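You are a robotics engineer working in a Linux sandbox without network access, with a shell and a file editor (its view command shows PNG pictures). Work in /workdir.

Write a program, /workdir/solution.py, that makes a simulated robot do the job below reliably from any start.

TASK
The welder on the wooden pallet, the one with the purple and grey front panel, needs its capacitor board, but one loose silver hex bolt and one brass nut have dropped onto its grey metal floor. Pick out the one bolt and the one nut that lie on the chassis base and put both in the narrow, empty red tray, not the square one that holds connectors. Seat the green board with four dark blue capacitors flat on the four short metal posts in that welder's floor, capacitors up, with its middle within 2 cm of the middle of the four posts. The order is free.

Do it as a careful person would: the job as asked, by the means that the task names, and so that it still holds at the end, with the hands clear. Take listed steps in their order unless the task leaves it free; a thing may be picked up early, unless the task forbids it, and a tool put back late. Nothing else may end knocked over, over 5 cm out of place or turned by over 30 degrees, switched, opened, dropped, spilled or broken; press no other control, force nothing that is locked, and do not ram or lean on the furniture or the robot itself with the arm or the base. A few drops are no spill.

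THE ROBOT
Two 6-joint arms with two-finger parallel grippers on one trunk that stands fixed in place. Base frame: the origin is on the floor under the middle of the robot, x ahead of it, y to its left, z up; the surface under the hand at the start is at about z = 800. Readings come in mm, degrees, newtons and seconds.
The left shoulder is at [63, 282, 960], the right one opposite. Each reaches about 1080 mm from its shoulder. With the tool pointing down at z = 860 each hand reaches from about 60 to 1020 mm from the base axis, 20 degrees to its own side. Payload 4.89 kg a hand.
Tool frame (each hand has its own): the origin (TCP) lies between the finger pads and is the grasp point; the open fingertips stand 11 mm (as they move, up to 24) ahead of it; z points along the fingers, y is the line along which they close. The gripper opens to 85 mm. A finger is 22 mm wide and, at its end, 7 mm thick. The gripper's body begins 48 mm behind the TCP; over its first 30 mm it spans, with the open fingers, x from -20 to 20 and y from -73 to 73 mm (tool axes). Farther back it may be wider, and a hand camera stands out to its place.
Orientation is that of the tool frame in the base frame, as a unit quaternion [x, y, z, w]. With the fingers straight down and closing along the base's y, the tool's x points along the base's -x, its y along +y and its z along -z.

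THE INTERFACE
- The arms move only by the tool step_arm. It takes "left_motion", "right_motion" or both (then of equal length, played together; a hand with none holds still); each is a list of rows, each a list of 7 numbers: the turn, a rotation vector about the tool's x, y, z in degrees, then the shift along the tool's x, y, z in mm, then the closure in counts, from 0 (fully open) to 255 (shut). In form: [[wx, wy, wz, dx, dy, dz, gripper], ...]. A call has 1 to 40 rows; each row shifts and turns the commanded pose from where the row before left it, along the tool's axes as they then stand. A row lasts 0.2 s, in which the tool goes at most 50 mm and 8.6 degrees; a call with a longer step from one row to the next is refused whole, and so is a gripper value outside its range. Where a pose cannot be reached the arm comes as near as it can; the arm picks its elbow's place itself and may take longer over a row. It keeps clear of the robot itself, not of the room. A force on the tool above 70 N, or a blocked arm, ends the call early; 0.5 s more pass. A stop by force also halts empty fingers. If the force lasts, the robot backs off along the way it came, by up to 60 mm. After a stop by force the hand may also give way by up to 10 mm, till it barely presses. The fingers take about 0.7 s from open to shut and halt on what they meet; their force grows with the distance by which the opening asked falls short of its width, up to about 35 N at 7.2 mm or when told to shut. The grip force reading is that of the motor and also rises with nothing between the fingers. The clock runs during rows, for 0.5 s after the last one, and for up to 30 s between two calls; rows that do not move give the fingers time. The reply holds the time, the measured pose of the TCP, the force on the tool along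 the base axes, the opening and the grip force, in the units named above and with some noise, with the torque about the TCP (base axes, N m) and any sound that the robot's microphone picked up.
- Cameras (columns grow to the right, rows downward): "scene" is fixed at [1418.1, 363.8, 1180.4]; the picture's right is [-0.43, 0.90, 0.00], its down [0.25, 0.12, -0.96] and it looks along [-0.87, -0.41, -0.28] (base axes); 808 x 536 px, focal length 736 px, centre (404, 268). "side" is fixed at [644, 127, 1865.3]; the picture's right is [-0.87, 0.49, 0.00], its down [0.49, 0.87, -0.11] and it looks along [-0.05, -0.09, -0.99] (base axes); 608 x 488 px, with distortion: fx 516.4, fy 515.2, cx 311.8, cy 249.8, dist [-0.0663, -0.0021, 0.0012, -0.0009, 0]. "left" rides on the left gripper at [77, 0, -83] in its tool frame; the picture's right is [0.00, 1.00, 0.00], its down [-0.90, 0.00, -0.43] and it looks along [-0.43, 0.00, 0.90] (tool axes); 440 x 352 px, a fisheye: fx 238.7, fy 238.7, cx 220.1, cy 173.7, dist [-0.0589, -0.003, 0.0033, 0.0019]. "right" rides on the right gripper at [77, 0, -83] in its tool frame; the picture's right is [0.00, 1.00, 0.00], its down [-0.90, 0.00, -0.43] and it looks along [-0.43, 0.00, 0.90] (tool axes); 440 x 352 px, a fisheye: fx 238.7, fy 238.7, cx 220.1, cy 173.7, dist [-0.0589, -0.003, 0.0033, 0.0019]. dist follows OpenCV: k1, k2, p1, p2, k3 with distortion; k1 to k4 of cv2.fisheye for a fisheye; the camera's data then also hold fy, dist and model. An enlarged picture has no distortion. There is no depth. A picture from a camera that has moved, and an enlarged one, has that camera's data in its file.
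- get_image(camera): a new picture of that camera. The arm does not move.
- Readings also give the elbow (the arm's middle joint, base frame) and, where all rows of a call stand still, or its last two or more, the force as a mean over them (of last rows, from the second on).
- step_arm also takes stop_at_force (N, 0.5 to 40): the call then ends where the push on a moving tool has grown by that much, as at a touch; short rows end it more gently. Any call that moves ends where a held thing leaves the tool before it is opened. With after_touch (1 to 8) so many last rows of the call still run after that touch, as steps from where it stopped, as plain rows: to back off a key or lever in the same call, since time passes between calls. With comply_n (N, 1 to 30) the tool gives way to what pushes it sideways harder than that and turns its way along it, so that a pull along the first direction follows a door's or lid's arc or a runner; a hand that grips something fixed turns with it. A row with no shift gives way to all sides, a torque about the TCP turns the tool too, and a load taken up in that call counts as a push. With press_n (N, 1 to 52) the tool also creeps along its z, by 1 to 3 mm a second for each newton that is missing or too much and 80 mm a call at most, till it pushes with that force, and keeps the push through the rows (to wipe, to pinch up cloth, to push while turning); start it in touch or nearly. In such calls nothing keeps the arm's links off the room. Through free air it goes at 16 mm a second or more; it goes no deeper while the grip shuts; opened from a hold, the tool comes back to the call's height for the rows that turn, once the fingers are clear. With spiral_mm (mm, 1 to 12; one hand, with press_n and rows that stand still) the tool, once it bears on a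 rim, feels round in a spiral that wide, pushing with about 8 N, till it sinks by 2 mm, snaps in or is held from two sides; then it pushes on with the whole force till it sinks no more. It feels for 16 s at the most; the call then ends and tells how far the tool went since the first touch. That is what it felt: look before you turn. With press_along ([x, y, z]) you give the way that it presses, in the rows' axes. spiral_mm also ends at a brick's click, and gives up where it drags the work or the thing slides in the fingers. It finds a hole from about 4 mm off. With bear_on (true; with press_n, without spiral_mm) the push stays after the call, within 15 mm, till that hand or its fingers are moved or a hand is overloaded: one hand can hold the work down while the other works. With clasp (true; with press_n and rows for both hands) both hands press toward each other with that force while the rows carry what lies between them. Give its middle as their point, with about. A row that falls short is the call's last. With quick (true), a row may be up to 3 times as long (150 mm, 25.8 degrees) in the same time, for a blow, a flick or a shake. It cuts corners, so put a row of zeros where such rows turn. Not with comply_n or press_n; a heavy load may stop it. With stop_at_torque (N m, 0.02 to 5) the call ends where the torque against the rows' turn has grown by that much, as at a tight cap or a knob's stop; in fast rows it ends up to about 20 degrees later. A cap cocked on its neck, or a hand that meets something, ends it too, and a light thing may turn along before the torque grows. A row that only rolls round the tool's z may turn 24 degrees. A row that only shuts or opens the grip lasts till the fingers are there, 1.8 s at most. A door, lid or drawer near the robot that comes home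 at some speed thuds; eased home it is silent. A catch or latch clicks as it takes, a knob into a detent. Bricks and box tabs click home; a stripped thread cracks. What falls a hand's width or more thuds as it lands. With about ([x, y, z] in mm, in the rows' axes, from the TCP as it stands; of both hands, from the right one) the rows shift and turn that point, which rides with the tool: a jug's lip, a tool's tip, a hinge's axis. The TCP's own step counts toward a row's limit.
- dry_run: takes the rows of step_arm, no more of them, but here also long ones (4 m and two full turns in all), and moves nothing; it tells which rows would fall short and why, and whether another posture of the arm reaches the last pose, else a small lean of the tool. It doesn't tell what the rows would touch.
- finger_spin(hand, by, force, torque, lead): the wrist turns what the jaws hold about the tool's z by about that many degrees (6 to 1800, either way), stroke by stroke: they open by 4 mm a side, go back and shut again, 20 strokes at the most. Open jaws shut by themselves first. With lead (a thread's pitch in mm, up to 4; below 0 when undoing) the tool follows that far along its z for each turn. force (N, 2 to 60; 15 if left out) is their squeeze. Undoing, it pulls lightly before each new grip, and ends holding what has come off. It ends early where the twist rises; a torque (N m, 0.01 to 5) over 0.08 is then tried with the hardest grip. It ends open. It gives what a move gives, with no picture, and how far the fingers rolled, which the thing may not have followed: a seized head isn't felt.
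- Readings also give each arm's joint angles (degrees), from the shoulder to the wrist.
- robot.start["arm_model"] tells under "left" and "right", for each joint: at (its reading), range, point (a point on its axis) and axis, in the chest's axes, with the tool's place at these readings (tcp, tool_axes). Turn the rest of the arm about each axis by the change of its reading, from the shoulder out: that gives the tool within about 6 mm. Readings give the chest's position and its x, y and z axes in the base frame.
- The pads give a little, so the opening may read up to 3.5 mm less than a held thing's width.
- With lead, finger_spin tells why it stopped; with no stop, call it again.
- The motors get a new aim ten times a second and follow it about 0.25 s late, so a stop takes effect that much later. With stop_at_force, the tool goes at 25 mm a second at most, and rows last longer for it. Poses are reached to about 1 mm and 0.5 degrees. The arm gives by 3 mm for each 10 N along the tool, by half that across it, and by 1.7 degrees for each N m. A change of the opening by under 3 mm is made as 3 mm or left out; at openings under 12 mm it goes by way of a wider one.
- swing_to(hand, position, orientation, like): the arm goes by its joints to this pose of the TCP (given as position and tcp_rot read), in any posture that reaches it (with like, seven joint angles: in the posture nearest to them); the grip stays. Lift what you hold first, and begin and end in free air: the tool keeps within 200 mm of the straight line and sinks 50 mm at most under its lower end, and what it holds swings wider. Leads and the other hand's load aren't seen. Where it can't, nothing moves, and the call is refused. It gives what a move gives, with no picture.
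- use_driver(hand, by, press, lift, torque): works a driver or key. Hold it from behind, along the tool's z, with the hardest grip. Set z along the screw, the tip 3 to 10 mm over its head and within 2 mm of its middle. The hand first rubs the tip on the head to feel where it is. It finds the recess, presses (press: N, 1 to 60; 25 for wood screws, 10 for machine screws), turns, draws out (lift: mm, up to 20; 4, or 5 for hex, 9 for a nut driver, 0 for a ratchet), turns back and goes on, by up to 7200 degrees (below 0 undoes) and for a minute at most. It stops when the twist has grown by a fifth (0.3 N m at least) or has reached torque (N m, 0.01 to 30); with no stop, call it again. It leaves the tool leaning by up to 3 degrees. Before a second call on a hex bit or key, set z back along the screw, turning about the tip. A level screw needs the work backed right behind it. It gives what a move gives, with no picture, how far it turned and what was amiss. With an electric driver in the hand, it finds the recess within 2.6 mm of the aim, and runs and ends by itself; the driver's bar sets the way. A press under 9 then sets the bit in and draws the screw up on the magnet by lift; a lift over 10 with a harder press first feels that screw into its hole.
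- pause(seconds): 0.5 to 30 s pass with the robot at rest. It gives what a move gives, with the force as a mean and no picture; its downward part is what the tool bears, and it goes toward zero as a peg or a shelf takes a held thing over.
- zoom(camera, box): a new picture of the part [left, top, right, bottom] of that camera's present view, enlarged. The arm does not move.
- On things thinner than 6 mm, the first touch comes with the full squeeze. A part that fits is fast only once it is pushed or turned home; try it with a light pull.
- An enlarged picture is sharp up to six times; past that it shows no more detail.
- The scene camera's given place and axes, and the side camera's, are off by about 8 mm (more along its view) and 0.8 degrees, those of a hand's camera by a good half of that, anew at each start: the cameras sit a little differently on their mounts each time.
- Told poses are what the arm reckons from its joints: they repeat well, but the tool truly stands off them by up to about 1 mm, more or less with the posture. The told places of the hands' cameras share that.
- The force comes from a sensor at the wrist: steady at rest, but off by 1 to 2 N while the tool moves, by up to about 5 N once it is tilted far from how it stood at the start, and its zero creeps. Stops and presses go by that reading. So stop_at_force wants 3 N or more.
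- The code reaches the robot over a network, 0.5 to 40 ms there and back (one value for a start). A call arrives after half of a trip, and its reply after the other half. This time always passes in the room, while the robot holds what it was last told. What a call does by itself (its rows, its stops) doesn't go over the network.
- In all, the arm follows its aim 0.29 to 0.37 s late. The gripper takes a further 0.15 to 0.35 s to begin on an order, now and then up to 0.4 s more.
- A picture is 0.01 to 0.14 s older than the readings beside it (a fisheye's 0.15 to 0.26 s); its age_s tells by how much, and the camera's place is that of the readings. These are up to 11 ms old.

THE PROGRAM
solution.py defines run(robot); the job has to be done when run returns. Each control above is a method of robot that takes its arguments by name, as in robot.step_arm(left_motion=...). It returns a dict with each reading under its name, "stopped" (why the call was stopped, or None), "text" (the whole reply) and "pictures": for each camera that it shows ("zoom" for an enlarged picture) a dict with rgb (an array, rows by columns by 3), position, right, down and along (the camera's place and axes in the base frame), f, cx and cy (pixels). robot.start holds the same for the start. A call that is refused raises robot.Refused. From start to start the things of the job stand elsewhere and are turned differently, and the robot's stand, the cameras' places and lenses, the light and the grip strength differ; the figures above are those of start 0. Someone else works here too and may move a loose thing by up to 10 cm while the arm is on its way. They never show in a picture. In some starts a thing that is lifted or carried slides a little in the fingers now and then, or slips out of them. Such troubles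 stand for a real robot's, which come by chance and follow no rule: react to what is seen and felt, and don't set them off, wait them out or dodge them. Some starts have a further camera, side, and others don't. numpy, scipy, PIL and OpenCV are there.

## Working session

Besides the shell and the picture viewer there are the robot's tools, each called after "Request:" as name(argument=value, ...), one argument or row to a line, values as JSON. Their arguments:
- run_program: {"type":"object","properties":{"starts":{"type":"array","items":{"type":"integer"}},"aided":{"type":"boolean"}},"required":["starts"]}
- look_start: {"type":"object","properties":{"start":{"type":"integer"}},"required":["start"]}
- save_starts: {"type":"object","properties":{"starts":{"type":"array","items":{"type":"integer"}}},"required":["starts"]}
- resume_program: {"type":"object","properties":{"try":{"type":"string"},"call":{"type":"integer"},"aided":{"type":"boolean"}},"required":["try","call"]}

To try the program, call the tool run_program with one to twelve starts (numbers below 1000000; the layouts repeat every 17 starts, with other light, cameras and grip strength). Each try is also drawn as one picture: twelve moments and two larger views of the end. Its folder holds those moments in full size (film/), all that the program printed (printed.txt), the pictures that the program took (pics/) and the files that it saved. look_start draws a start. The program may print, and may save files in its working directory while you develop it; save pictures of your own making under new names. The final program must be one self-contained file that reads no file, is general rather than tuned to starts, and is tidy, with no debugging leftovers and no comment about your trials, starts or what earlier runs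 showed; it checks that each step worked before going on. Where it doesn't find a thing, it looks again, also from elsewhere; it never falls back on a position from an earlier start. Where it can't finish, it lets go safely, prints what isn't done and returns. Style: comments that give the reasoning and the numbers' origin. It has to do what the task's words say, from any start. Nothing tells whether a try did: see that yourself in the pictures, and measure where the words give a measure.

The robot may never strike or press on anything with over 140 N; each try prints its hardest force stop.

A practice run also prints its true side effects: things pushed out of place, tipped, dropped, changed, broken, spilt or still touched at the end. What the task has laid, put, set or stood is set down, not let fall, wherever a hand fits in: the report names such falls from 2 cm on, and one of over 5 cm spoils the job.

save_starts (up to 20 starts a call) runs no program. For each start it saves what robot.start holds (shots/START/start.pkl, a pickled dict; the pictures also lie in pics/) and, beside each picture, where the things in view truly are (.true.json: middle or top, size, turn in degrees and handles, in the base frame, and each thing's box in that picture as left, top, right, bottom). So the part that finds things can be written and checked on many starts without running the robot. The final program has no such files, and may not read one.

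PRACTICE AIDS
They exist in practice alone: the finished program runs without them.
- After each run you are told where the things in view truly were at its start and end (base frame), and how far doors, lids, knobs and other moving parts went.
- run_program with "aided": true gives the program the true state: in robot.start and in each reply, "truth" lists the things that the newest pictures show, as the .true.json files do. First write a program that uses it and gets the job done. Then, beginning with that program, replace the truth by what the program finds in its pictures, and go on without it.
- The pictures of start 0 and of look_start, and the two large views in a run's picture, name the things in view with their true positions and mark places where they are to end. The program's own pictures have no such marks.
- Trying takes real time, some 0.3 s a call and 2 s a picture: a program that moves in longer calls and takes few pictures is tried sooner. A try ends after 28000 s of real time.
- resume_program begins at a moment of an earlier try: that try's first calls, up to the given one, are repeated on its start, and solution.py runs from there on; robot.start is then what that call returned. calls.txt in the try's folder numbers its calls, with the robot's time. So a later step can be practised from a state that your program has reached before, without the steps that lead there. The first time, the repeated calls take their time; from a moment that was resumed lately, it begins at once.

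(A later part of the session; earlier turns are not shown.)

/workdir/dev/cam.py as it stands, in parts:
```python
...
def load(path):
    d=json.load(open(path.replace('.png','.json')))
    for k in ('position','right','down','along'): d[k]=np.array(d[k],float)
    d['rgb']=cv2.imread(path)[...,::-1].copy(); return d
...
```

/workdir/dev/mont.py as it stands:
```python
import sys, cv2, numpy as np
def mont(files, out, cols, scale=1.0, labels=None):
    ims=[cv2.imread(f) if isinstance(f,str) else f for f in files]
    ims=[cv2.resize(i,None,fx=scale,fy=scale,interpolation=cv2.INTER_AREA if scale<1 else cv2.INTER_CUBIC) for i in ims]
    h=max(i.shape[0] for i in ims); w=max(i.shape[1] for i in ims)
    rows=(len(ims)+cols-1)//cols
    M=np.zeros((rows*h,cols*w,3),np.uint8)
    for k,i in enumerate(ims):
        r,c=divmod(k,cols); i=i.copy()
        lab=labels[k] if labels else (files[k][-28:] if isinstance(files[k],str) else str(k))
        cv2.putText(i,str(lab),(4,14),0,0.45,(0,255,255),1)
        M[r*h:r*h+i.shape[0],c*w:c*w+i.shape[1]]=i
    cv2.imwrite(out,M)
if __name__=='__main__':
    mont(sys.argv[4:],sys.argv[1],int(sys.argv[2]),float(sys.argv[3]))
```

Request:
run_program(
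  starts=[0,1,2,3,5,6,7,8,9,10,11,12],
  aided=true,
)

```text
start 0: the program ran to its end; ended at 114 s after 83 calls; force stops 0; side effects: none; picture: runs/005_start0/film.png
truly, at the start (base frame, mm): hex bolt middle [897.0, -47.0, 814.0], turned -90.0 degrees; red bolt tray middle [576.0, 268.0, 811.0], turned 93.0 degrees; brass nut middle [906.0, -102.0, 813.0], turned -90.0 degrees; capacitor board middle [486.0, 30.0, 825.0], turned -90.0 degrees; welder chassis board standoffs top [911.0, -66.0, 820.0], turned -86.0 degrees; spare black air screwdriver middle [734.0, 376.0, 821.0], turned 0.0 degrees; spade terminal middle [708.0, 162.0, 803.0], turned 134.0 degrees; left pallet stop middle [809.0, 267.0, 800.0], turned to -0.0 degrees (shut 0.0, open 175.0); sleeved lead connector middle [712.0, 89.0, 803.0], turned 162.0 degrees; red lead middle [789.0, 96.0, 817.0]; current knob middle [887.0, -246.0, 960.0], turned to 0.0 degrees (shut -135.0, open 135.0); fan rotor middle [905.0, 72.0, 923.0], turned to -0.0 degrees (shut 0.0, open 360.0); current twisted wires middle [920.0, -228.0, 1015.0]; current wire connector middle [919.0, -264.0, 1022.0], turned -105.0 degrees; sleeved lead middle [797.0, 69.0, 814.0]; driver bit middle [794.0, -164.0, 818.0], slid to 0.0 (shut 0.0, open 3.0)
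truly, at the end (base frame, mm): hex bolt middle [593.0, 270.0, 809.0], turned -44.0 degrees; red bolt tray middle [576.0, 269.0, 811.0], turned 93.0 degrees; brass nut middle [562.0, 271.0, 807.0], turned -45.0 degrees; capacitor board middle [911.0, -67.0, 845.0], turned -86.0 degrees; welder chassis board standoffs top [911.0, -66.0, 820.0], turned -86.0 degrees; small screw middle [800.0, -56.0, 811.0], turned 103.0 degrees; small screw middle [800.0, -64.0, 811.0], turned 164.0 degrees; small screw middle [800.0, -71.0, 811.0], turned -180.0 degrees; small screw middle [800.0, -79.0, 811.0], turned -172.0 degrees; small screw middle [807.0, -60.0, 811.0], turned 138.0 degrees; small screw middle [807.0, -68.0, 811.0], turned 147.0 degrees; small screw middle [800.0, -86.0, 811.0], turned -66.0 degrees; lamp wire connector middle [945.0, -148.0, 1009.0], turned -113.0 degrees; small screw middle [807.0, -75.0, 811.0], turned -83.0 degrees; fan rotor middle [905.0, 72.0, 923.0], turned to -0.0 degrees (shut 0.0, open 360.0); small screw middle [800.0, -94.0, 811.0], turned 28.0 degrees
truly, parts that move: left pallet stop turns from 0 (shut) to 175 (open) degrees: -0 at the start, -0 to -0 on the way, -0 at the end; current knob turns from -135 (shut) to 135 (open) degrees: 0 at the start, 0 to 0 on the way, 0 at the end; fan rotor turns from 0 (shut) to 360 (open) degrees: -0 at the start, -0 to -0 on the way, -0 at the end; driver bit slides from 0 (shut) to 3 (open) mm: 0 at the start, 0 to 0 on the way, 0 at the end; breaker toggle turns from -25 (shut) to 25 (open) degrees: -25 at the start, -25 to -25 on the way, -25 at the end

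start 1: the program ran to its end; ended at 116 s after 83 calls; force stops 0; side effects: none; picture: runs/005_start1/film.png
truly, at the start (base frame, mm): hex bolt middle [847.0, -97.0, 814.0], turned -90.0 degrees; red bolt tray middle [568.0, 259.0, 811.0], turned 109.0 degrees; brass nut middle [856.0, -152.0, 813.0], turned -90.0 degrees; capacitor board middle [369.0, -10.0, 825.0], turned -90.0 degrees; welder chassis board standoffs top [861.0, -116.0, 820.0], turned -86.0 degrees; current knob middle [837.0, -296.0, 960.0], turned to 0.0 degrees (shut -135.0, open 135.0); current wire connector middle [869.0, -314.0, 1022.0], turned -105.0 degrees; current twisted wires middle [870.0, -278.0, 1015.0]; arc force twisted wires middle [903.0, -259.0, 1018.0]; lamp twisted wires middle [893.0, -232.0, 1002.0]; arc force knob middle [904.0, -292.0, 960.0], turned to 0.0 degrees (shut -135.0, open 135.0); welder front panel middle [869.0, -274.0, 905.0], turned -86.0 degrees; arc force wire connector middle [915.0, -244.0, 1054.0], turned -132.0 degrees; lamp wire connector middle [894.0, -198.0, 1009.0], turned -113.0 degrees; meter twisted wires middle [932.0, -318.0, 1044.0]; driver direction switch middle [822.0, -377.0, 843.0], turned to 0.0 degrees (shut 0.0, open 90.0)
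truly, at the end (base frame, mm): hex bolt middle [584.0, 265.0, 808.0], turned -45.0 degrees; red bolt tray middle [568.0, 259.0, 811.0], turned 109.0 degrees; brass nut middle [555.0, 256.0, 807.0], turned -45.0 degrees; capacitor board middle [862.0, -116.0, 845.0], turned -86.0 degrees; welder chassis board standoffs top [861.0, -116.0, 820.0], turned -86.0 degrees; small screw middle [757.0, -110.0, 811.0], turned 138.0 degrees; small screw middle [757.0, -118.0, 811.0], turned 147.0 degrees; fan rotor middle [855.0, 22.0, 923.0], turned to -0.0 degrees (shut 0.0, open 360.0); lamp wire connector middle [894.0, -198.0, 1009.0], turned -113.0 degrees; small screw middle [757.0, -125.0, 811.0], turned -83.0 degrees; small screw middle [757.0, -132.0, 811.0], turned 86.0 degrees; screw dish middle [737.0, -136.0, 810.0], turned -90.0 degrees; small screw middle [764.0, -121.0, 811.0], turned -127.0 degrees; small screw middle [757.0, -140.0, 811.0], turned -103.0 degrees; small screw middle [764.0, -129.0, 811.0], turned -130.0 degrees; small screw middle [757.0, -148.0, 811.0], turned 17.0 degrees
truly, parts that move: current knob turns from -135 (shut) to 135 (open) degrees: 0 at the start, 0 to 0 on the way, 0 at the end; arc force knob turns from -135 (shut) to 135 (open) degrees: 0 at the start, 0 to 0 on the way, 0 at the end; driver direction switch turns from 0 (shut) to 90 (open) degrees: 0 at the start, 0 to 0 on the way, 0 at the end; fan rotor turns from 0 (shut) to 360 (open) degrees: -0 at the start, -0 to -0 on the way, -0 at the end; driver bit slides from 0 (shut) to 3 (open) mm: 0 at the start, 0 to 0 on the way, 0 at the end; left pallet stop turns from 0 (shut) to 175 (open) degrees: -0 at the start, -0 to -0 on the way, -0 at the end

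start 2: the program crashed; ended at 35 s after 27 calls; force stops 0; side effects: tray nut is still touched; picture: runs/005_start2/film.png
truly, at the start (base frame, mm): hex bolt middle [897.0, -97.0, 814.0], turned -90.0 degrees; red bolt tray middle [639.0, 416.0, 811.0], turned -155.0 degrees; brass nut middle [906.0, -152.0, 813.0], turned -90.0 degrees; capacitor board middle [505.0, 88.0, 825.0], turned -90.0 degrees; welder chassis board standoffs top [911.0, -116.0, 820.0], turned -86.0 degrees; spare black air screwdriver middle [734.0, 326.0, 821.0], turned 0.0 degrees; current knob middle [887.0, -296.0, 960.0], turned to 0.0 degrees (shut -135.0, open 135.0); spade terminal middle [708.0, 112.0, 803.0], turned 134.0 degrees; driver bit middle [794.0, -214.0, 818.0], slid to 0.0 (shut 0.0, open 3.0); current twisted wires middle [920.0, -278.0, 1015.0]; screw dish middle [787.0, -136.0, 810.0], turned -90.0 degrees; left pallet stop middle [809.0, 217.0, 800.0], turned to -0.0 degrees (shut 0.0, open 175.0); current wire connector middle [919.0, -314.0, 1022.0], turned -105.0 degrees; lamp wire connector middle [944.0, -198.0, 1009.0], turned -113.0 degrees; lamp twisted wires middle [943.0, -232.0, 1002.0]; arc force twisted wires middle [953.0, -259.0, 1018.0]
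truly, at the end (base frame, mm): hex bolt middle [897.0, -97.0, 814.0], turned -90.0 degrees; red bolt tray middle [639.0, 416.0, 811.0], turned -155.0 degrees; brass nut middle [906.0, -152.0, 848.0], turned -90.0 degrees; capacitor board middle [505.0, 88.0, 825.0], turned -90.0 degrees; welder chassis board standoffs top [911.0, -116.0, 820.0], turned -86.0 degrees; small screw middle [814.0, -151.0, 811.0], turned -120.0 degrees; small screw middle [814.0, -144.0, 811.0], turned -9.0 degrees; small screw middle [814.0, -136.0, 811.0], turned -158.0 degrees; small screw middle [814.0, -129.0, 811.0], turned -130.0 degrees; small screw middle [814.0, -121.0, 811.0], turned -127.0 degrees; welder chassis middle [908.0, -112.0, 910.0], turned -86.0 degrees; small screw middle [807.0, -155.0, 811.0], turned -77.0 degrees; small screw middle [807.0, -148.0, 811.0], turned 17.0 degrees; small screw middle [807.0, -140.0, 811.0], turned -103.0 degrees; small screw middle [807.0, -162.0, 811.0], turned -45.0 degrees; panel foot screw middle [915.0, -256.0, 813.0], turned -86.0 degrees
truly, parts that move: current knob turns from -135 (shut) to 135 (open) degrees: 0 at the start, 0 to 0 on the way, 0 at the end; driver bit slides from 0 (shut) to 3 (open) mm: 0 at the start, 0 to 0 on the way, 0 at the end; left pallet stop turns from 0 (shut) to 175 (open) degrees: -0 at the start, -0 to -0 on the way, -0 at the end; fan rotor turns from 0 (shut) to 360 (open) degrees: -0 at the start, -0 to -0 on the way, -0 at the end; breaker toggle turns from -25 (shut) to 25 (open) degrees: -25 at the start, -25 to -25 on the way, -25 at the end
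Traceback (most recent call last):
  File "solution.py", line 145, in run
    small(h,'brass nut'); small(h,'hex bolt'); board(h)
    ~~~~~^^^^^^^^^^^^^^^
  File "solution.py", line 92, in small
    l2=h.lean_for([Y+[20,20,20],Y+[20,20,100]],az,10); R2=tool(az,l2); print('tray lean',l2)
                                                          ~~~~^^^^^^^
  File "solution.py", line 8, in tool
    def tool(yaw=0,lean=0): return turn(yaw)@Rot.from_euler('y',-lean,degrees=True).as_matrix()@DOWN
                                                                ^^^^^
TypeError: bad operand type for unary -: 'NoneType'

start 3: the program ran to its end; ended at 110 s after 83 calls; force stops 0; side effects: none; picture: runs/005_start3/film.png
truly, at the start (base frame, mm): hex bolt middle [897.0, -97.0, 814.0], turned -90.0 degrees; red bolt tray middle [635.0, 13.0, 811.0], turned 84.0 degrees; brass nut middle [906.0, -152.0, 813.0], turned -90.0 degrees; capacitor board middle [454.0, 87.0, 825.0], turned -90.0 degrees; welder chassis board standoffs top [911.0, -116.0, 820.0], turned -86.0 degrees; current knob middle [887.0, -296.0, 960.0], turned to 0.0 degrees (shut -135.0, open 135.0); current wire connector middle [919.0, -314.0, 1022.0], turned -105.0 degrees; current twisted wires middle [920.0, -278.0, 1015.0]; connector housing middle [712.0, -436.0, 808.0], turned 44.0 degrees; connector housing middle [678.0, -436.0, 808.0], turned -56.0 degrees; red connector tray middle [695.0, -452.0, 811.0], turned -88.0 degrees; driver direction switch middle [872.0, -377.0, 843.0], turned to 0.0 degrees (shut 0.0, open 90.0); connector housing middle [712.0, -470.0, 808.0], turned -60.0 degrees; connector housing middle [678.0, -470.0, 808.0], turned -25.0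 degrees; arc force twisted wires middle [953.0, -259.0, 1018.0]; air screwdriver middle [840.0, -331.0, 819.0], turned 23.0 degrees
truly, at the end (base frame, mm): hex bolt middle [650.0, 12.0, 809.0], turned -70.0 degrees; red bolt tray middle [635.0, 13.0, 811.0], turned 84.0 degrees; brass nut middle [622.0, 17.0, 807.0], turned -61.0 degrees; capacitor board middle [911.0, -116.0, 845.0], turned -86.0 degrees; welder chassis board standoffs top [911.0, -116.0, 820.0], turned -86.0 degrees; small screw middle [807.0, -110.0, 811.0], turned 138.0 degrees; small screw middle [807.0, -118.0, 811.0], turned 147.0 degrees; lamp wire connector middle [944.0, -198.0, 1009.0], turned -113.0 degrees; fan rotor middle [905.0, 22.0, 923.0], turned to 0.0 degrees (shut 0.0, open 360.0); small screw middle [807.0, -125.0, 811.0], turned -83.0 degrees; screw dish middle [787.0, -136.0, 810.0], turned -90.0 degrees; small screw middle [814.0, -121.0, 811.0], turned -127.0 degrees; small screw middle [814.0, -129.0, 811.0], turned -130.0 degrees; small screw middle [814.0, -136.0, 811.0], turned -158.0 degrees; small screw middle [814.0, -144.0, 811.0], turned -9.0 degrees; small screw middle [814.0, -151.0, 811.0], turned -120.0 degrees
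truly, parts that move: current knob turns from -135 (shut) to 135 (open) degrees: 0 at the start, 0 to 0 on the way, 0 at the end; driver direction switch turns from 0 (shut) to 90 (open) degrees: 0 at the start, 0 to 0 on the way, 0 at the end; left pallet stop turns from 0 (shut) to 175 (open) degrees: -0 at the start, -0 to -0 on the way, -0 at the end; driver bit slides from 0 (shut) to 3 (open) mm: 0 at the start, 0 to 0 on the way, 0 at the end; fan rotor turns from 0 (shut) to 360 (open) degrees: -0 at the start, -0 to -0 on the way, 0 at the end; arc force knob turns from -135 (shut) to 135 (open) degrees: 0 at the start, 0 to 0 on the way, 0 at the end; breaker toggle turns from -25 (shut) to 25 (open) degrees: -25 at the start, -25 to -25 on the way, -25 at the end

start 5: the program ran to its end; ended at 116 s after 83 calls; force stops 0; side effects: none; picture: runs/005_start5/film.png
truly, at the start (base frame, mm): hex bolt middle [947.0, -97.0, 814.0], turned -90.0 degrees; red bolt tray middle [613.0, 244.0, 811.0], turned 145.0 degrees; brass nut middle [956.0, -152.0, 813.0], turned -90.0 degrees; capacitor board middle [503.0, -40.0, 825.0], turned -90.0 degrees; welder chassis board standoffs top [961.0, -116.0, 820.0], turned -86.0 degrees; connector housing middle [728.0, -436.0, 808.0], turned -56.0 degrees; connector housing middle [762.0, -436.0, 808.0], turned 44.0 degrees; red connector tray middle [745.0, -452.0, 811.0], turned -88.0 degrees; connector housing middle [728.0, -470.0, 808.0], turned -25.0 degrees; connector housing middle [762.0, -470.0, 808.0], turned -60.0 degrees; current wire connector middle [969.0, -314.0, 1022.0], turned -105.0 degrees; current twisted wires middle [970.0, -278.0, 1015.0]; driver bit middle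 [844.0, -214.0, 818.0], slid to 0.0 (shut 0.0, open 3.0); air screwdriver middle [890.0, -331.0, 819.0], turned 23.0 degrees; right pallet stop middle [858.0, -417.0, 800.0], turned to -0.0 degrees (shut 0.0, open 175.0); driver direction switch middle [922.0, -377.0, 843.0], turned to 0.0 degrees (shut 0.0, open 90.0)
truly, at the end (base frame, mm): hex bolt middle [623.0, 258.0, 809.0], turned -48.0 degrees; red bolt tray middle [613.0, 244.0, 811.0], turned 145.0 degrees; brass nut middle [605.0, 232.0, 807.0], turned -48.0 degrees; capacitor board middle [961.0, -115.0, 845.0], turned -86.0 degrees; welder chassis board standoffs top [961.0, -116.0, 820.0], turned -86.0 degrees; small screw middle [844.0, -110.0, 811.0], turned -127.0 degrees; small screw middle [844.0, -118.0, 811.0], turned -145.0 degrees; small screw middle [844.0, -125.0, 811.0], turned 124.0 degrees; small screw middle [850.0, -106.0, 811.0], turned 103.0 degrees; small screw middle [850.0, -114.0, 811.0], turned 164.0 degrees; small screw middle [844.0, -132.0, 811.0], turned 85.0 degrees; small screw middle [850.0, -121.0, 811.0], turned -180.0 degrees; small screw middle [857.0, -110.0, 811.0], turned 138.0 degrees; small screw middle [850.0, -129.0, 811.0], turned -172.0 degrees; small screw middle [844.0, -140.0, 811.0], turned -101.0 degrees; small screw middle [857.0, -118.0, 811.0], turned 147.0 degrees
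truly, parts that move: driver bit slides from 0 (shut) to 3 (open) mm: 0 at the start, 0 to 0 on the way, 0 at the end; right pallet stop turns from 0 (shut) to 175 (open) degrees: -0 at the start, -0 to -0 on the way, -0 at the end; driver direction switch turns from 0 (shut) to 90 (open) degrees: 0 at the start, 0 to 0 on the way, 0 at the end; fan rotor turns from 0 (shut) to 360 (open) degrees: -0 at the start, -0 to -0 on the way, -0 at the end; arc force knob turns from -135 (shut) to 135 (open) degrees: 0 at the start, 0 to 0 on the way, 0 at the end; left pallet stop turns from 0 (shut) to 175 (open) degrees: -0 at the start, -0 to -0 on the way, -0 at the end; breaker toggle turns from -25 (shut) to 25 (open) degrees: -25 at the start, -25 to -25 on the way, -25 at the end

start 6: the program ran to its end; ended at 113 s after 87 calls; force stops 0; side effects: none; picture: runs/005_start6/film.png
truly, at the start (base frame, mm): hex bolt middle [897.0, -47.0, 814.0], turned -90.0 degrees; red bolt tray middle [603.0, 374.0, 811.0], turned 145.0 degrees; brass nut middle [906.0, -102.0, 813.0], turned -90.0 degrees; capacitor board middle [540.0, -15.0, 825.0], turned -90.0 degrees; welder chassis board standoffs top [911.0, -66.0, 820.0], turned -86.0 degrees; spade terminal middle [708.0, 162.0, 803.0], turned 134.0 degrees; connector housing middle [678.0, -386.0, 808.0], turned -56.0 degrees; current knob middle [887.0, -246.0, 960.0], turned to 0.0 degrees (shut -135.0, open 135.0); connector housing middle [712.0, -386.0, 808.0], turned 44.0 degrees; red connector tray middle [695.0, -402.0, 811.0], turned -88.0 degrees; connector housing middle [678.0, -420.0, 808.0], turned -25.0 degrees; driver bit middle [794.0, -164.0, 818.0], slid to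 0.0 (shut 0.0, open 3.0); current wire connector middle [919.0, -264.0, 1022.0], turned -105.0 degrees; current twisted wires middle [920.0, -228.0, 1015.0]; connector housing middle [712.0, -420.0, 808.0], turned -60.0 degrees; red lead middle [789.0, 96.0, 817.0]
truly, at the end (base frame, mm): hex bolt middle [615.0, 383.0, 808.0], turned -31.0 degrees; red bolt tray middle [603.0, 374.0, 811.0], turned 145.0 degrees; brass nut middle [596.0, 363.0, 807.0], turned -42.0 degrees; capacitor board middle [911.0, -65.0, 845.0], turned -86.0 degrees; welder chassis board standoffs top [911.0, -66.0, 820.0], turned -86.0 degrees; small screw middle [807.0, -60.0, 811.0], turned 138.0 degrees; small screw middle [807.0, -68.0, 811.0], turned 147.0 degrees; fan rotor middle [905.0, 72.0, 923.0], turned to -0.0 degrees (shut 0.0, open 360.0); small screw middle [807.0, -75.0, 811.0], turned -83.0 degrees; small screw middle [807.0, -83.0, 811.0], turned 86.0 degrees; screw dish middle [787.0, -86.0, 810.0], turned -90.0 degrees; lamp wire connector middle [945.0, -148.0, 1009.0], turned -113.0 degrees; small screw middle [814.0, -71.0, 811.0], turned -127.0 degrees; small screw middle [807.0, -90.0, 811.0], turned -103.0 degrees; small screw middle [814.0, -79.0, 811.0], turned -130.0 degrees; small screw middle [814.0, -86.0, 811.0], turned -158.0 degrees
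truly, parts that move: current knob turns from -135 (shut) to 135 (open) degrees: 0 at the start, 0 to 0 on the way, 0 at the end; driver bit slides from 0 (shut) to 3 (open) mm: 0 at the start, 0 to 0 on the way, 0 at the end; fan rotor turns from 0 (shut) to 360 (open) degrees: -0 at the start, -0 to -0 on the way, -0 at the end; breaker toggle turns from -25 (shut) to 25 (open) degrees: -25 at the start, -25 to -25 on the way, -25 at the end; left pallet stop turns from 0 (shut) to 175 (open) degrees: -0 at the start, -0 to -0 on the way, -0 at the end

start 7: the program ran to its end; ended at 115 s after 83 calls; force stops 0; side effects: none; picture: runs/005_start7/film.png
truly, at the start (base frame, mm): hex bolt middle [847.0, -147.0, 814.0], turned -90.0 degrees; red bolt tray middle [462.0, 284.0, 811.0], turned -63.0 degrees; brass nut middle [856.0, -202.0, 813.0], turned -90.0 degrees; capacitor board middle [363.0, -111.0, 825.0], turned -90.0 degrees; welder chassis board standoffs top [861.0, -166.0, 820.0], turned -86.0 degrees; sleeved lead connector middle [662.0, -11.0, 803.0], turned 162.0 degrees; red lead middle [739.0, -4.0, 817.0]; left pallet stop middle [759.0, 167.0, 800.0], turned to -0.0 degrees (shut 0.0, open 175.0); spare black air screwdriver middle [684.0, 276.0, 821.0], turned 0.0 degrees; sleeved lead middle [747.0, -31.0, 814.0]; current knob middle [837.0, -346.0, 960.0], turned to 0.0 degrees (shut -135.0, open 135.0); current wire connector middle [869.0, -364.0, 1022.0], turned -105.0 degrees; current twisted wires middle [870.0, -328.0, 1015.0]; fan rotor middle [855.0, -28.0, 923.0], turned to -0.0 degrees (shut 0.0, open 360.0); connector housing middle [628.0, -486.0, 808.0], turned -56.0 degrees; lamp twisted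 wires middle [893.0, -282.0, 1002.0]
truly, at the end (base frame, mm): hex bolt middle [448.0, 278.0, 808.0], turned -37.0 degrees; red bolt tray middle [462.0, 284.0, 811.0], turned -63.0 degrees; brass nut middle [479.0, 293.0, 807.0], turned -37.0 degrees; capacitor board middle [861.0, -166.0, 845.0], turned -86.0 degrees; welder chassis board standoffs top [861.0, -166.0, 820.0], turned -86.0 degrees; fan rotor middle [855.0, -28.0, 923.0], turned to 0.0 degrees (shut 0.0, open 360.0); lamp wire connector middle [894.0, -248.0, 1009.0], turned -113.0 degrees; screw dish middle [737.0, -186.0, 810.0], turned -90.0 degrees; small screw middle [764.0, -171.0, 811.0], turned -127.0 degrees; small screw middle [764.0, -179.0, 811.0], turned -130.0 degrees; small screw middle [764.0, -186.0, 811.0], turned -158.0 degrees; small screw middle [764.0, -194.0, 811.0], turned -9.0 degrees; small screw middle [764.0, -201.0, 811.0], turned -120.0 degrees; lamp twisted wires middle [893.0, -282.0, 1002.0]; welder chassis middle [858.0, -162.0, 910.0], turned -86.0 degrees; driver bit middle [741.0, -266.0, 818.0], slid to 0.0 (shut 0.0, open 3.0)
truly, parts that move: left pallet stop turns from 0 (shut) to 175 (open) degrees: -0 at the start, -0 to -0 on the way, -0 at the end; current knob turns from -135 (shut) to 135 (open) degrees: 0 at the start, 0 to 0 on the way, 0 at the end; fan rotor turns from 0 (shut) to 360 (open) degrees: -0 at the start, -0 to -0 on the way, 0 at the end; driver bit slides from 0 (shut) to 3 (open) mm: 0 at the start, 0 to 0 on the way, 0 at the end; arc force knob turns from -135 (shut) to 135 (open) degrees: 0 at the start, 0 to 0 on the way, 0 at the end; breaker toggle turns from -25 (shut) to 25 (open) degrees: -25 at the start, -25 to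 -25 on the way, -25 at the end

start 8: the program ran to its end; ended at 115 s after 83 calls; force stops 0; side effects: none; picture: runs/005_start8/film.png
truly, at the start (base frame, mm): hex bolt middle [947.0, -147.0, 814.0], turned -90.0 degrees; red bolt tray middle [528.0, 247.0, 811.0], turned 151.0 degrees; brass nut middle [956.0, -202.0, 813.0], turned -90.0 degrees; capacitor board middle [613.0, -142.0, 825.0], turned -90.0 degrees; welder chassis board standoffs top [961.0, -166.0, 820.0], turned -86.0 degrees; spade terminal middle [758.0, 62.0, 803.0], turned 134.0 degrees; spare black air screwdriver middle [784.0, 276.0, 821.0], turned 0.0 degrees; driver bit middle [844.0, -264.0, 818.0], slid to 0.0 (shut 0.0, open 3.0); screw dish middle [837.0, -186.0, 810.0], turned -90.0 degrees; connector housing middle [728.0, -486.0, 808.0], turned -56.0 degrees; sleeved lead connector middle [762.0, -11.0, 803.0], turned 162.0 degrees; connector housing middle [762.0, -486.0, 808.0], turned 44.0 degrees; red connector tray middle [745.0, -502.0, 811.0], turned -88.0 degrees; connector housing middle [728.0, -520.0, 808.0], turned -25.0 degrees; left pallet stop middle [859.0, 167.0, 800.0], turned to -0.0 degrees (shut 0.0, open 175.0); connector housing middle [762.0, -520.0, 808.0], turned -60.0 degrees
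truly, at the end (base frame, mm): hex bolt middle [536.0, 259.0, 809.0], turned -31.0 degrees; red bolt tray middle [528.0, 247.0, 811.0], turned 151.0 degrees; brass nut middle [522.0, 235.0, 807.0], turned -43.0 degrees; capacitor board middle [962.0, -166.0, 845.0], turned -86.0 degrees; welder chassis board standoffs top [961.0, -166.0, 820.0], turned -86.0 degrees; fan rotor middle [955.0, -28.0, 923.0], turned to -0.0 degrees (shut 0.0, open 360.0); small screw middle [857.0, -160.0, 811.0], turned 138.0 degrees; small screw middle [857.0, -168.0, 811.0], turned 147.0 degrees; lamp wire connector middle [994.0, -248.0, 1009.0], turned -113.0 degrees; small screw middle [857.0, -175.0, 811.0], turned -83.0 degrees; small screw middle [857.0, -183.0, 811.0], turned 86.0 degrees; screw dish middle [837.0, -186.0, 810.0], turned -90.0 degrees; small screw middle [864.0, -171.0, 811.0], turned -127.0 degrees; small screw middle [864.0, -179.0, 811.0], turned -130.0 degrees; small screw middle [864.0, -186.0, 811.0], turned -158.0 degrees; small screw middle [864.0, -194.0, 811.0], turned -9.0 degrees
truly, parts that move: driver bit slides from 0 (shut) to 3 (open) mm: 0 at the start, 0 to 0 on the way, 0 at the end; left pallet stop turns from 0 (shut) to 175 (open) degrees: -0 at the start, -0 to -0 on the way, -0 at the end; fan rotor turns from 0 (shut) to 360 (open) degrees: -0 at the start, -0 to -0 on the way, -0 at the end; breaker toggle turns from -25 (shut) to 25 (open) degrees: -25 at the start, -25 to -25 on the way, -25 at the end

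start 9: the program ran to its end; ended at 115 s after 83 calls; force stops 0; side effects: none; picture: runs/005_start9/film.png
truly, at the start (base frame, mm): hex bolt middle [847.0, -47.0, 814.0], turned -90.0 degrees; red bolt tray middle [445.0, 331.0, 811.0], turned -55.0 degrees; brass nut middle [856.0, -102.0, 813.0], turned -90.0 degrees; capacitor board middle [394.0, -16.0, 825.0], turned -90.0 degrees; welder chassis board standoffs top [861.0, -66.0, 820.0], turned -86.0 degrees; connector housing middle [628.0, -386.0, 808.0], turned -56.0 degrees; connector housing middle [662.0, -386.0, 808.0], turned 44.0 degrees; sleeved lead connector middle [662.0, 89.0, 803.0], turned 162.0 degrees; red connector tray middle [645.0, -402.0, 811.0], turned -88.0 degrees; driver bit middle [744.0, -164.0, 818.0], slid to 0.0 (shut 0.0, open 3.0); current knob middle [837.0, -246.0, 960.0], turned to 0.0 degrees (shut -135.0, open 135.0); connector housing middle [628.0, -420.0, 808.0], turned -25.0 degrees; connector housing middle [662.0, -420.0, 808.0], turned -60.0 degrees; current wire connector middle [869.0, -264.0, 1022.0], turned -105.0 degrees; current twisted wires middle [870.0, -228.0, 1015.0]; red lead middle [739.0, 96.0, 817.0]
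truly, at the end (base frame, mm): hex bolt middle [427.0, 325.0, 808.0], turned -41.0 degrees; red bolt tray middle [445.0, 331.0, 811.0], turned -55.0 degrees; brass nut middle [459.0, 341.0, 807.0], turned -35.0 degrees; capacitor board middle [862.0, -66.0, 845.0], turned -86.0 degrees; welder chassis board standoffs top [861.0, -66.0, 820.0], turned -86.0 degrees; small screw middle [750.0, -56.0, 811.0], turned 103.0 degrees; small screw middle [750.0, -64.0, 811.0], turned 164.0 degrees; small screw middle [750.0, -71.0, 811.0], turned -180.0 degrees; small screw middle [750.0, -79.0, 811.0], turned -172.0 degrees; small screw middle [757.0, -60.0, 811.0], turned 138.0 degrees; small screw middle [757.0, -68.0, 811.0], turned 147.0 degrees; small screw middle [750.0, -86.0, 811.0], turned -66.0 degrees; small screw middle [757.0, -75.0, 811.0], turned -83.0 degrees; fan rotor middle [855.0, 72.0, 923.0], turned to -0.0 degrees (shut 0.0, open 360.0); lamp wire connector middle [895.0, -148.0, 1009.0], turned -113.0 degrees; small screw middle [750.0, -94.0, 811.0], turned 28.0 degrees
truly, parts that move: driver bit slides from 0 (shut) to 3 (open) mm: 0 at the start, 0 to 0 on the way, 0 at the end; current knob turns from -135 (shut) to 135 (open) degrees: 0 at the start, 0 to 0 on the way, 0 at the end; fan rotor turns from 0 (shut) to 360 (open) degrees: -0 at the start, -0 to -0 on the way, -0 at the end; arc force knob turns from -135 (shut) to 135 (open) degrees: 0 at the start, 0 to 0 on the way, 0 at the end; left pallet stop turns from 0 (shut) to 175 (open) degrees: -0 at the start, -0 to -0 on the way, -0 at the end; breaker toggle turns from -25 (shut) to 25 (open) degrees: -25 at the start, -25 to -25 on the way, -25 at the end

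start 10: the program ran to its end; ended at 111 s after 83 calls; force stops 0; side effects: none; picture: runs/005_start10/film.png
truly, at the start (base frame, mm): hex bolt middle [847.0, -97.0, 814.0], turned -90.0 degrees; red bolt tray middle [517.0, 200.0, 811.0], turned 131.0 degrees; brass nut middle [856.0, -152.0, 813.0], turned -90.0 degrees; capacitor board middle [439.0, 55.0, 825.0], turned -90.0 degrees; welder chassis board standoffs top [861.0, -116.0, 820.0], turned -86.0 degrees; spare black air screwdriver middle [684.0, 326.0, 821.0], turned 0.0 degrees; left pallet stop middle [759.0, 217.0, 800.0], turned to -0.0 degrees (shut 0.0, open 175.0); current knob middle [837.0, -296.0, 960.0], turned to 0.0 degrees (shut -135.0, open 135.0); current twisted wires middle [870.0, -278.0, 1015.0]; driver bit middle [744.0, -214.0, 818.0], slid to 0.0 (shut 0.0, open 3.0); current wire connector middle [869.0, -314.0, 1022.0], turned -105.0 degrees; spade terminal middle [658.0, 112.0, 803.0], turned 134.0 degrees; lamp wire connector middle [894.0, -198.0, 1009.0], turned -113.0 degrees; screw dish middle [737.0, -136.0, 810.0], turned -90.0 degrees; lamp twisted wires middle [893.0, -232.0, 1002.0]; arc force twisted wires middle [903.0, -259.0, 1018.0]
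truly, at the end (base frame, mm): hex bolt middle [525.0, 211.0, 808.0], turned -57.0 degrees; red bolt tray middle [517.0, 200.0, 811.0], turned 131.0 degrees; brass nut middle [507.0, 191.0, 807.0], turned -44.0 degrees; capacitor board middle [862.0, -116.0, 845.0], turned -86.0 degrees; welder chassis board standoffs top [861.0, -116.0, 820.0], turned -86.0 degrees; small screw middle [757.0, -110.0, 811.0], turned 138.0 degrees; small screw middle [757.0, -118.0, 811.0], turned 147.0 degrees; fan rotor middle [855.0, 22.0, 923.0], turned to -0.0 degrees (shut 0.0, open 360.0); small screw middle [757.0, -125.0, 811.0], turned -83.0 degrees; lamp wire connector middle [894.0, -198.0, 1009.0], turned -113.0 degrees; small screw middle [757.0, -132.0, 811.0], turned 86.0 degrees; screw dish middle [737.0, -136.0, 810.0], turned -90.0 degrees; small screw middle [764.0, -121.0, 811.0], turned -127.0 degrees; small screw middle [757.0, -140.0, 811.0], turned -103.0 degrees; small screw middle [764.0, -129.0, 811.0], turned -130.0 degrees; small screw middle [764.0, -136.0, 811.0], turned -158.0 degrees
truly, parts that move: left pallet stop turns from 0 (shut) to 175 (open) degrees: -0 at the start, -0 to -0 on the way, -0 at the end; current knob turns from -135 (shut) to 135 (open) degrees: 0 at the start, 0 to 0 on the way, 0 at the end; driver bit slides from 0 (shut) to 3 (open) mm: 0 at the start, 0 to 0 on the way, 0 at the end; fan rotor turns from 0 (shut) to 360 (open) degrees: -0 at the start, -0 to -0 on the way, -0 at the end; breaker toggle turns from -25 (shut) to 25 (open) degrees: -25 at the start, -25 to -25 on the way, -25 at the end

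start 11: the program ran to its end; ended at 115 s after 83 calls; force stops 0; side effects: none; picture: runs/005_start11/film.png
truly, at the start (base frame, mm): hex bolt middle [897.0, -97.0, 814.0], turned -90.0 degrees; red bolt tray middle [495.0, 188.0, 811.0], turned 66.0 degrees; brass nut middle [906.0, -152.0, 813.0], turned -90.0 degrees; capacitor board middle [491.0, -2.0, 825.0], turned -90.0 degrees; welder chassis board standoffs top [911.0, -116.0, 820.0], turned -86.0 degrees; spare black air screwdriver middle [734.0, 326.0, 821.0], turned 0.0 degrees; spade terminal middle [708.0, 112.0, 803.0], turned 134.0 degrees; left pallet stop middle [809.0, 217.0, 800.0], turned to -0.0 degrees (shut 0.0, open 175.0); sleeved lead connector middle [712.0, 39.0, 803.0], turned 162.0 degrees; red lead middle [789.0, 46.0, 817.0]; connector housing middle [678.0, -436.0, 808.0], turned -56.0 degrees; fan rotor middle [905.0, 22.0, 923.0], turned to -0.0 degrees (shut 0.0, open 360.0); current knob middle [887.0, -296.0, 960.0], turned to 0.0 degrees (shut -135.0, open 135.0); driver bit middle [794.0, -214.0, 818.0], slid to 0.0 (shut 0.0, open 3.0); connector housing middle [712.0, -436.0, 808.0], turned 44.0 degrees; current twisted wires middle [920.0, -278.0, 1015.0]
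truly, at the end (base frame, mm): hex bolt middle [513.0, 180.0, 808.0], turned -28.0 degrees; red bolt tray middle [495.0, 188.0, 811.0], turned 66.0 degrees; brass nut middle [482.0, 196.0, 807.0], turned -45.0 degrees; capacitor board middle [916.0, -113.0, 845.0], turned -85.0 degrees; welder chassis board standoffs top [911.0, -116.0, 820.0], turned -86.0 degrees; lamp wire connector middle [944.0, -198.0, 1009.0], turned -113.0 degrees; fan rotor middle [905.0, 22.0, 923.0], turned to -0.0 degrees (shut 0.0, open 360.0); small screw middle [800.0, -106.0, 811.0], turned 103.0 degrees; small screw middle [800.0, -114.0, 811.0], turned 164.0 degrees; small screw middle [807.0, -110.0, 811.0], turned 138.0 degrees; small screw middle [807.0, -118.0, 811.0], turned 147.0 degrees; small screw middle [807.0, -125.0, 811.0], turned -83.0 degrees; small screw middle [807.0, -133.0, 811.0], turned 86.0 degrees; screw dish middle [787.0, -136.0, 810.0], turned -90.0 degrees; small screw middle [814.0, -121.0, 811.0], turned -127.0 degrees; small screw middle [807.0, -140.0, 811.0], turned -103.0 degrees
truly, parts that move: left pallet stop turns from 0 (shut) to 175 (open) degrees: -0 at the start, -0 to -0 on the way, -0 at the end; fan rotor turns from 0 (shut) to 360 (open) degrees: -0 at the start, -0 to -0 on the way, -0 at the end; current knob turns from -135 (shut) to 135 (open) degrees: 0 at the start, 0 to 0 on the way, -0 at the end; driver bit slides from 0 (shut) to 3 (open) mm: 0 at the start, 0 to 0 on the way, 0 at the end; breaker toggle turns from -25 (shut) to 25 (open) degrees: -25 at the start, -25 to -25 on the way, -25 at the end; arc force knob turns from -135 (shut) to 135 (open) degrees: 0 at the start, 0 to 0 on the way, 0 at the end

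start 12: the program ran to its end; ended at 111 s after 83 calls; force stops 0; side effects: none; picture: runs/005_start12/film.png
truly, at the start (base frame, mm): hex bolt middle [897.0, -147.0, 814.0], turned -90.0 degrees; red bolt tray middle [619.0, 50.0, 811.0], turned -36.0 degrees; brass nut middle [906.0, -202.0, 813.0], turned -90.0 degrees; capacitor board middle [491.0, -143.0, 825.0], turned -90.0 degrees; welder chassis board standoffs top [911.0, -166.0, 820.0], turned -86.0 degrees; connector housing middle [678.0, -486.0, 808.0], turned -56.0 degrees; connector housing middle [712.0, -486.0, 808.0], turned 44.0 degrees; red connector tray middle [695.0, -502.0, 811.0], turned -88.0 degrees; connector housing middle [678.0, -520.0, 808.0], turned -25.0 degrees; spare black air screwdriver middle [734.0, 276.0, 821.0], turned 0.0 degrees; connector housing middle [712.0, -520.0, 808.0], turned -60.0 degrees; current knob middle [887.0, -346.0, 960.0], turned to 0.0 degrees (shut -135.0, open 135.0); spade terminal middle [708.0, 62.0, 803.0], turned 134.0 degrees; current wire connector middle [919.0, -364.0, 1022.0], turned -105.0 degrees; left pallet stop middle [808.0, 167.0, 800.0], turned to -0.0 degrees (shut 0.0, open 175.0); current twisted wires middle [920.0, -328.0, 1015.0]
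truly, at the end (base frame, mm): hex bolt middle [609.0, 37.0, 809.0], turned -58.0 degrees; red bolt tray middle [619.0, 50.0, 811.0], turned -36.0 degrees; brass nut middle [631.0, 65.0, 807.0], turned -58.0 degrees; capacitor board middle [912.0, -166.0, 845.0], turned -86.0 degrees; welder chassis board standoffs top [911.0, -166.0, 820.0], turned -86.0 degrees; small screw middle [807.0, -160.0, 811.0], turned 138.0 degrees; small screw middle [807.0, -167.0, 811.0], turned 147.0 degrees; fan rotor middle [905.0, -28.0, 923.0], turned to -0.0 degrees (shut 0.0, open 360.0); screw dish middle [787.0, -186.0, 810.0], turned -90.0 degrees; lamp wire connector middle [945.0, -248.0, 1009.0], turned -113.0 degrees; small screw middle [814.0, -171.0, 811.0], turned -127.0 degrees; small screw middle [814.0, -179.0, 811.0], turned -130.0 degrees; small screw middle [814.0, -186.0, 811.0], turned -158.0 degrees; small screw middle [814.0, -194.0, 811.0], turned -9.0 degrees; small screw middle [814.0, -201.0, 811.0], turned -120.0 degrees; welder chassis middle [908.0, -162.0, 910.0], turned -86.0 degrees
truly, parts that move: current knob turns from -135 (shut) to 135 (open) degrees: 0 at the start, 0 to 0 on the way, 0 at the end; left pallet stop turns from 0 (shut) to 175 (open) degrees: -0 at the start, -0 to -0 on the way, -0 at the end; right pallet stop turns from 0 (shut) to 175 (open) degrees: -0 at the start, -0 to -0 on the way, -0 at the end; driver direction switch turns from 0 (shut) to 90 (open) degrees: 0 at the start, 0 to 0 on the way, 0 at the end; driver bit slides from 0 (shut) to 3 (open) mm: 0 at the start, 0 to 0 on the way, 0 at the end; fan rotor turns from 0 (shut) to 360 (open) degrees: -0 at the start, -0 to -0 on the way, -0 at the end; breaker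 toggle turns from -25 (shut) to 25 (open) degrees: -25 at the start, -25 to -25 on the way, -25 at the end
```

```bash
cd /workdir; for s in 0 1 3 5 6 7 8 9 10 11 12; do echo "== $s"; grep -E "TRUTH capac|lean" runs/005_start$s/trace.txt | sed 's/TRUTH capacitor board//' | tr -d '\n' | tr -s ' '; echo; done; echo; grep -A40 "board lean" runs/005_start11/trace.txt | cut -c1-200 | sed 's/the force on the tool changed.*//'; grep -h "jaws 0" runs/005_*/trace.txt | awk '{print $4,$5}' | tr '\n' ';'; grep -h "touch corner" runs/005_*/trace.txt | awk '{printf "%.1f ", $4}'
```

```text
== 0
lean 10tray lean 10lean 10tray lean 10board lean 12 [486. 30. 826.] -> [486. 30. 865.] -90.0 0 [486. 30. 865.] -> [911. -67. 865.] -86.0 1 [911. -67. 865.] -> [911. -67. 846.] -86.0 0
== 1
lean 10tray lean 10lean 10tray lean 10board lean 10 [370. -10. 826.] -> [370. -11. 865.] -90.0 1 [370. -11. 865.] -> [ 862. -116. 864.] -86.0 0 [ 862. -116. 864.] -> [ 862. -116. 846.] -86.0 0
== 3
lean 10tray lean 10lean 10tray lean 10board lean 10 [454. 87. 826.] -> [454. 87. 865.] -90.0 1 [454. 87. 865.] -> [ 914. -114. 865.] -86.0 2 [ 914. -114. 865.] -> [ 912. -116. 848.] -86.0 2 [ 912. -116. 848.] -> [ 911. -116. 845.] -86.0 0
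== 5
lean 12tray lean 10lean 14tray lean 10board lean 19 [503. -40. 826.] -> [503. -39. 864.] -90.0 0 [503. -39. 864.] -> [ 961. -116. 865.] -86.0 1 [ 961. -116. 865.] -> [ 961. -116. 846.] -86.0 0
== 6
lean 10tray lean 25lean 10tray lean 25board lean 12 [540. -15. 825.] -> [590. -73. 825.] -92.0 0 [590. -73. 826.] -> [590. -73. 865.] -92.0 0 [590. -73. 865.] -> [911. -66. 863.] -86.0 0 [911. -66. 863.] -> [911. -65. 846.] -86.0 0
== 7
lean 10tray lean 10lean 10tray lean 10board lean 10 [ 363. -111. 826.] -> [ 363. -111. 865.] -90.0 0 [ 363. -111. 865.] -> [ 862. -166. 866.] -86.0 1 [ 862. -166. 866.] -> [ 861. -166. 846.] -86.0 0
== 8
lean 10tray lean 10lean 10tray lean 10board lean 15 [ 614. -142. 826.] -> [ 615. -142. 865.] -90.0 1 [ 615. -142. 865.] -> [ 963. -166. 865.] -86.0 1 [ 963. -166. 866.] -> [ 962. -166. 847.] -86.0 1
== 9
lean 10tray lean 10lean 10tray lean 10board lean 10 [394. -16. 826.] -> [395. -16. 866.] -90.0 0 [395. -16. 866.] -> [862. -67. 865.] -86.0 1 [862. -67. 865.] -> [862. -66. 846.] -86.0 0
== 10
lean 10tray lean 10lean 10tray lean 10board lean 10 [439. 54. 826.] -> [439. 55. 865.] -90.0 0 [439. 55. 865.] -> [ 861. -117. 863.] -86.0 0 [ 861. -117. 863.] -> [ 861. -116. 846.] -86.0 1
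== 11
lean 10tray lean 10lean 10tray lean 10board lean 10 [491. -2. 826.] -> [494. -2. 861.] -90.0 10 [494. -2. 861.] -> [ 915. -117. 861.] -86.0 10 [ 915. -117. 861.] -> [ 914. -116. 852.] -86.0 7 [ 914. -116. 852.] -> [ 916. -113. 845.] -85.0 0
== 12
lean 10tray lean 10lean 10tray lean 10board lean 10 [ 491. -143. 825.] -> [ 491. -143. 865.] -90.0 1 [ 491. -143. 865.] -> [ 912. -167. 867.] -86.0 1 [ 912. -167. 867.] -> [ 911. -166. 846.] -86.0 0

board lean 10
go  right [483.  19. 952.] err [ 0.9  0.6 -0.1] 0.17 None F [-0.4, -0.2, 0.3] M [0.01, -0.04, -0.01] w 84.8 0.1 t 90.1 []
go  right [503.  19. 882.] err [-0.6 -0.3  0.2] 0.17 None F [-0.2, -0.1, 0.8] M [0.0, 0.0, 0.0] w 84.8 0.0 t 91.8 []
go  right [502.1  19.  850.9] err [ 0.7  0.1 -0.2] 0.17 None F [0.2, 0.0, 0.8] M [-0.01, 0.04, -0.01] w 84.8 0.0 t 94.2 []
jaws 0 -> 63.6 29.3 [-1.1, -0.9, 2.1] [502.6  19.  850.9] 96.5
go  right [502.1  19.  890.9] err [-0.6  0.2  0.3] 0.33 None F [-0.2, -0.7, -3.0] M [0.1, -0.02, 0.0] w 62.4 27.2 t 98.5 []
   TRUTH capacitor board [491.  -2. 826.] -> [494.  -2. 861.] -90.0 10
go carry board right [920.6 -94.2 891.2] err [ 0.2 -1.3 -0.1] 0.42 None F [-0.3, -0.5, -2.6] M [0.07, -0.03, 0.0] w 62.4 27.3 t 104.7 []
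   TRUTH capacitor board [494.  -2. 861.] -> [ 915. -117.  861.] -86.0 10
go  right [920.6 -94.2 879.2] err [-0.2 -0.2  1.7] 0.18 None F [0.1, 0.6, 1.2] M [-0.2, 0.11, 0.0] w 62.4 26.5 t 105.8 []
go seat right [920.6 -94.2 861.2] err [-0.2 -0.2 18.2] 0.44 stopped in row 4 (right hand): 
go  right [920.4 -94.4 879.4] err [ 0.5 -0.1  0.9] 0.47 None F [0.6, -0.9, -0.7] M [0.03, 0.09, 0.05] w 62.4 25.9 t 108.5 []
   TRUTH capacitor board [ 915. -117.  861.] -> [ 914. -116.  852.] -86.0 7
jaws 80 -> 79.6 0.2 [0.3, -0.3, 0.5] [920.9 -94.5 880.4] 109.8
go  right [920.9 -94.5 915.4] err [-0.4  0.1 -0.2] 0.44 None F [0.7, -0.5, -0.1] M [0.06, 0.1, -0.01] w 79.6 0.1 t 111.2 []
go  right [880.5 -94.4 965.2] err [0.5 0.2 0.2] 0.31 None F [0.9, -0.9, -0.3] M [0.12, 0.11, 0.01] w 85.2 0.0 t 112.7 []
   TRUTH capacitor board [ 914. -116.  852.] -> [ 916. -113.  845.] -85.0 0
go  right [ 731.   -94.2 1045.4] err [-0.5  0.5  0.2] 0.34 None F [-0.1, 0.0, 0.2] M [0.0, -0.01, -0.01] w 85.2 0.0 t 114.9 []
12.8 34.6;12.8 35.0;63.2 34.6;12.7 43.7;12.7 43.5;63.3 40.8;12.9 29.2;12.9 30.0;63.4 29.4;12.8 31.0;12.8 30.5;63.6 29.3;12.9 23.0;12.9 22.7;63.2 22.2;12.8 26.4;12.8 42.1;12.8 41.7;62.8 41.1;12.8 33.7;12.8 33.4;64.6 33.4;12.8 34.0;12.8 33.6;63.6 33.2;12.9 39.8;12.9 39.8;63.6 39.8;12.9 43.1;12.9 43.0;63.1 41.9;12.9 38.2;12.9 37.6;63.3 37.2;809.4 804.5 809.8 804.7 809.3 804.2 809.4 804.1 809.6 805.6 809.7 803.9 809.5 806.0 809.9 804.0 810.0 804.7 810.1 804.9 810.0 809.9 805.5 809.9 803.7 809.7 805.0 809.7 804.9 810.0 805.0 810.0 805.4 809.1 803.9 809.4 804.2 808.8 806.8 808.9 802.8 809.6 804.7 809.5 804.5 
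```

```bash
cd /workdir/dev; python3 -c "
import pickle
from mont import mont
ims=[];lab=[]
for s in (11,7):
    L=pickle.load(open(f'../runs/005_start{s}/log.pkl','rb'))
    for l in L:
        if l['tag'] in ('board grip','board held zoom','board over zoom','board after'): ims.append(l['pic']['rgb'][...,::-1].copy()); lab.append(f'{s} '+l['tag'])
mont(ims,'m1.png',4,1,lab)
ims=[];lab=[]
for s in (0,1,3,5,6,7,8,9,10,12):
    L=pickle.load(open(f'../runs/005_start{s}/log.pkl','rb'))
    for l in L:
        if l['tag'] in ('survey','chassis'): ims.append(l['pic']['rgb'][...,::-1].copy()[:352]); lab.append(f'{s} '+l['tag'])
mont(ims,'m2.png',6,0.7,lab)
"
```

```text
(no output)
```

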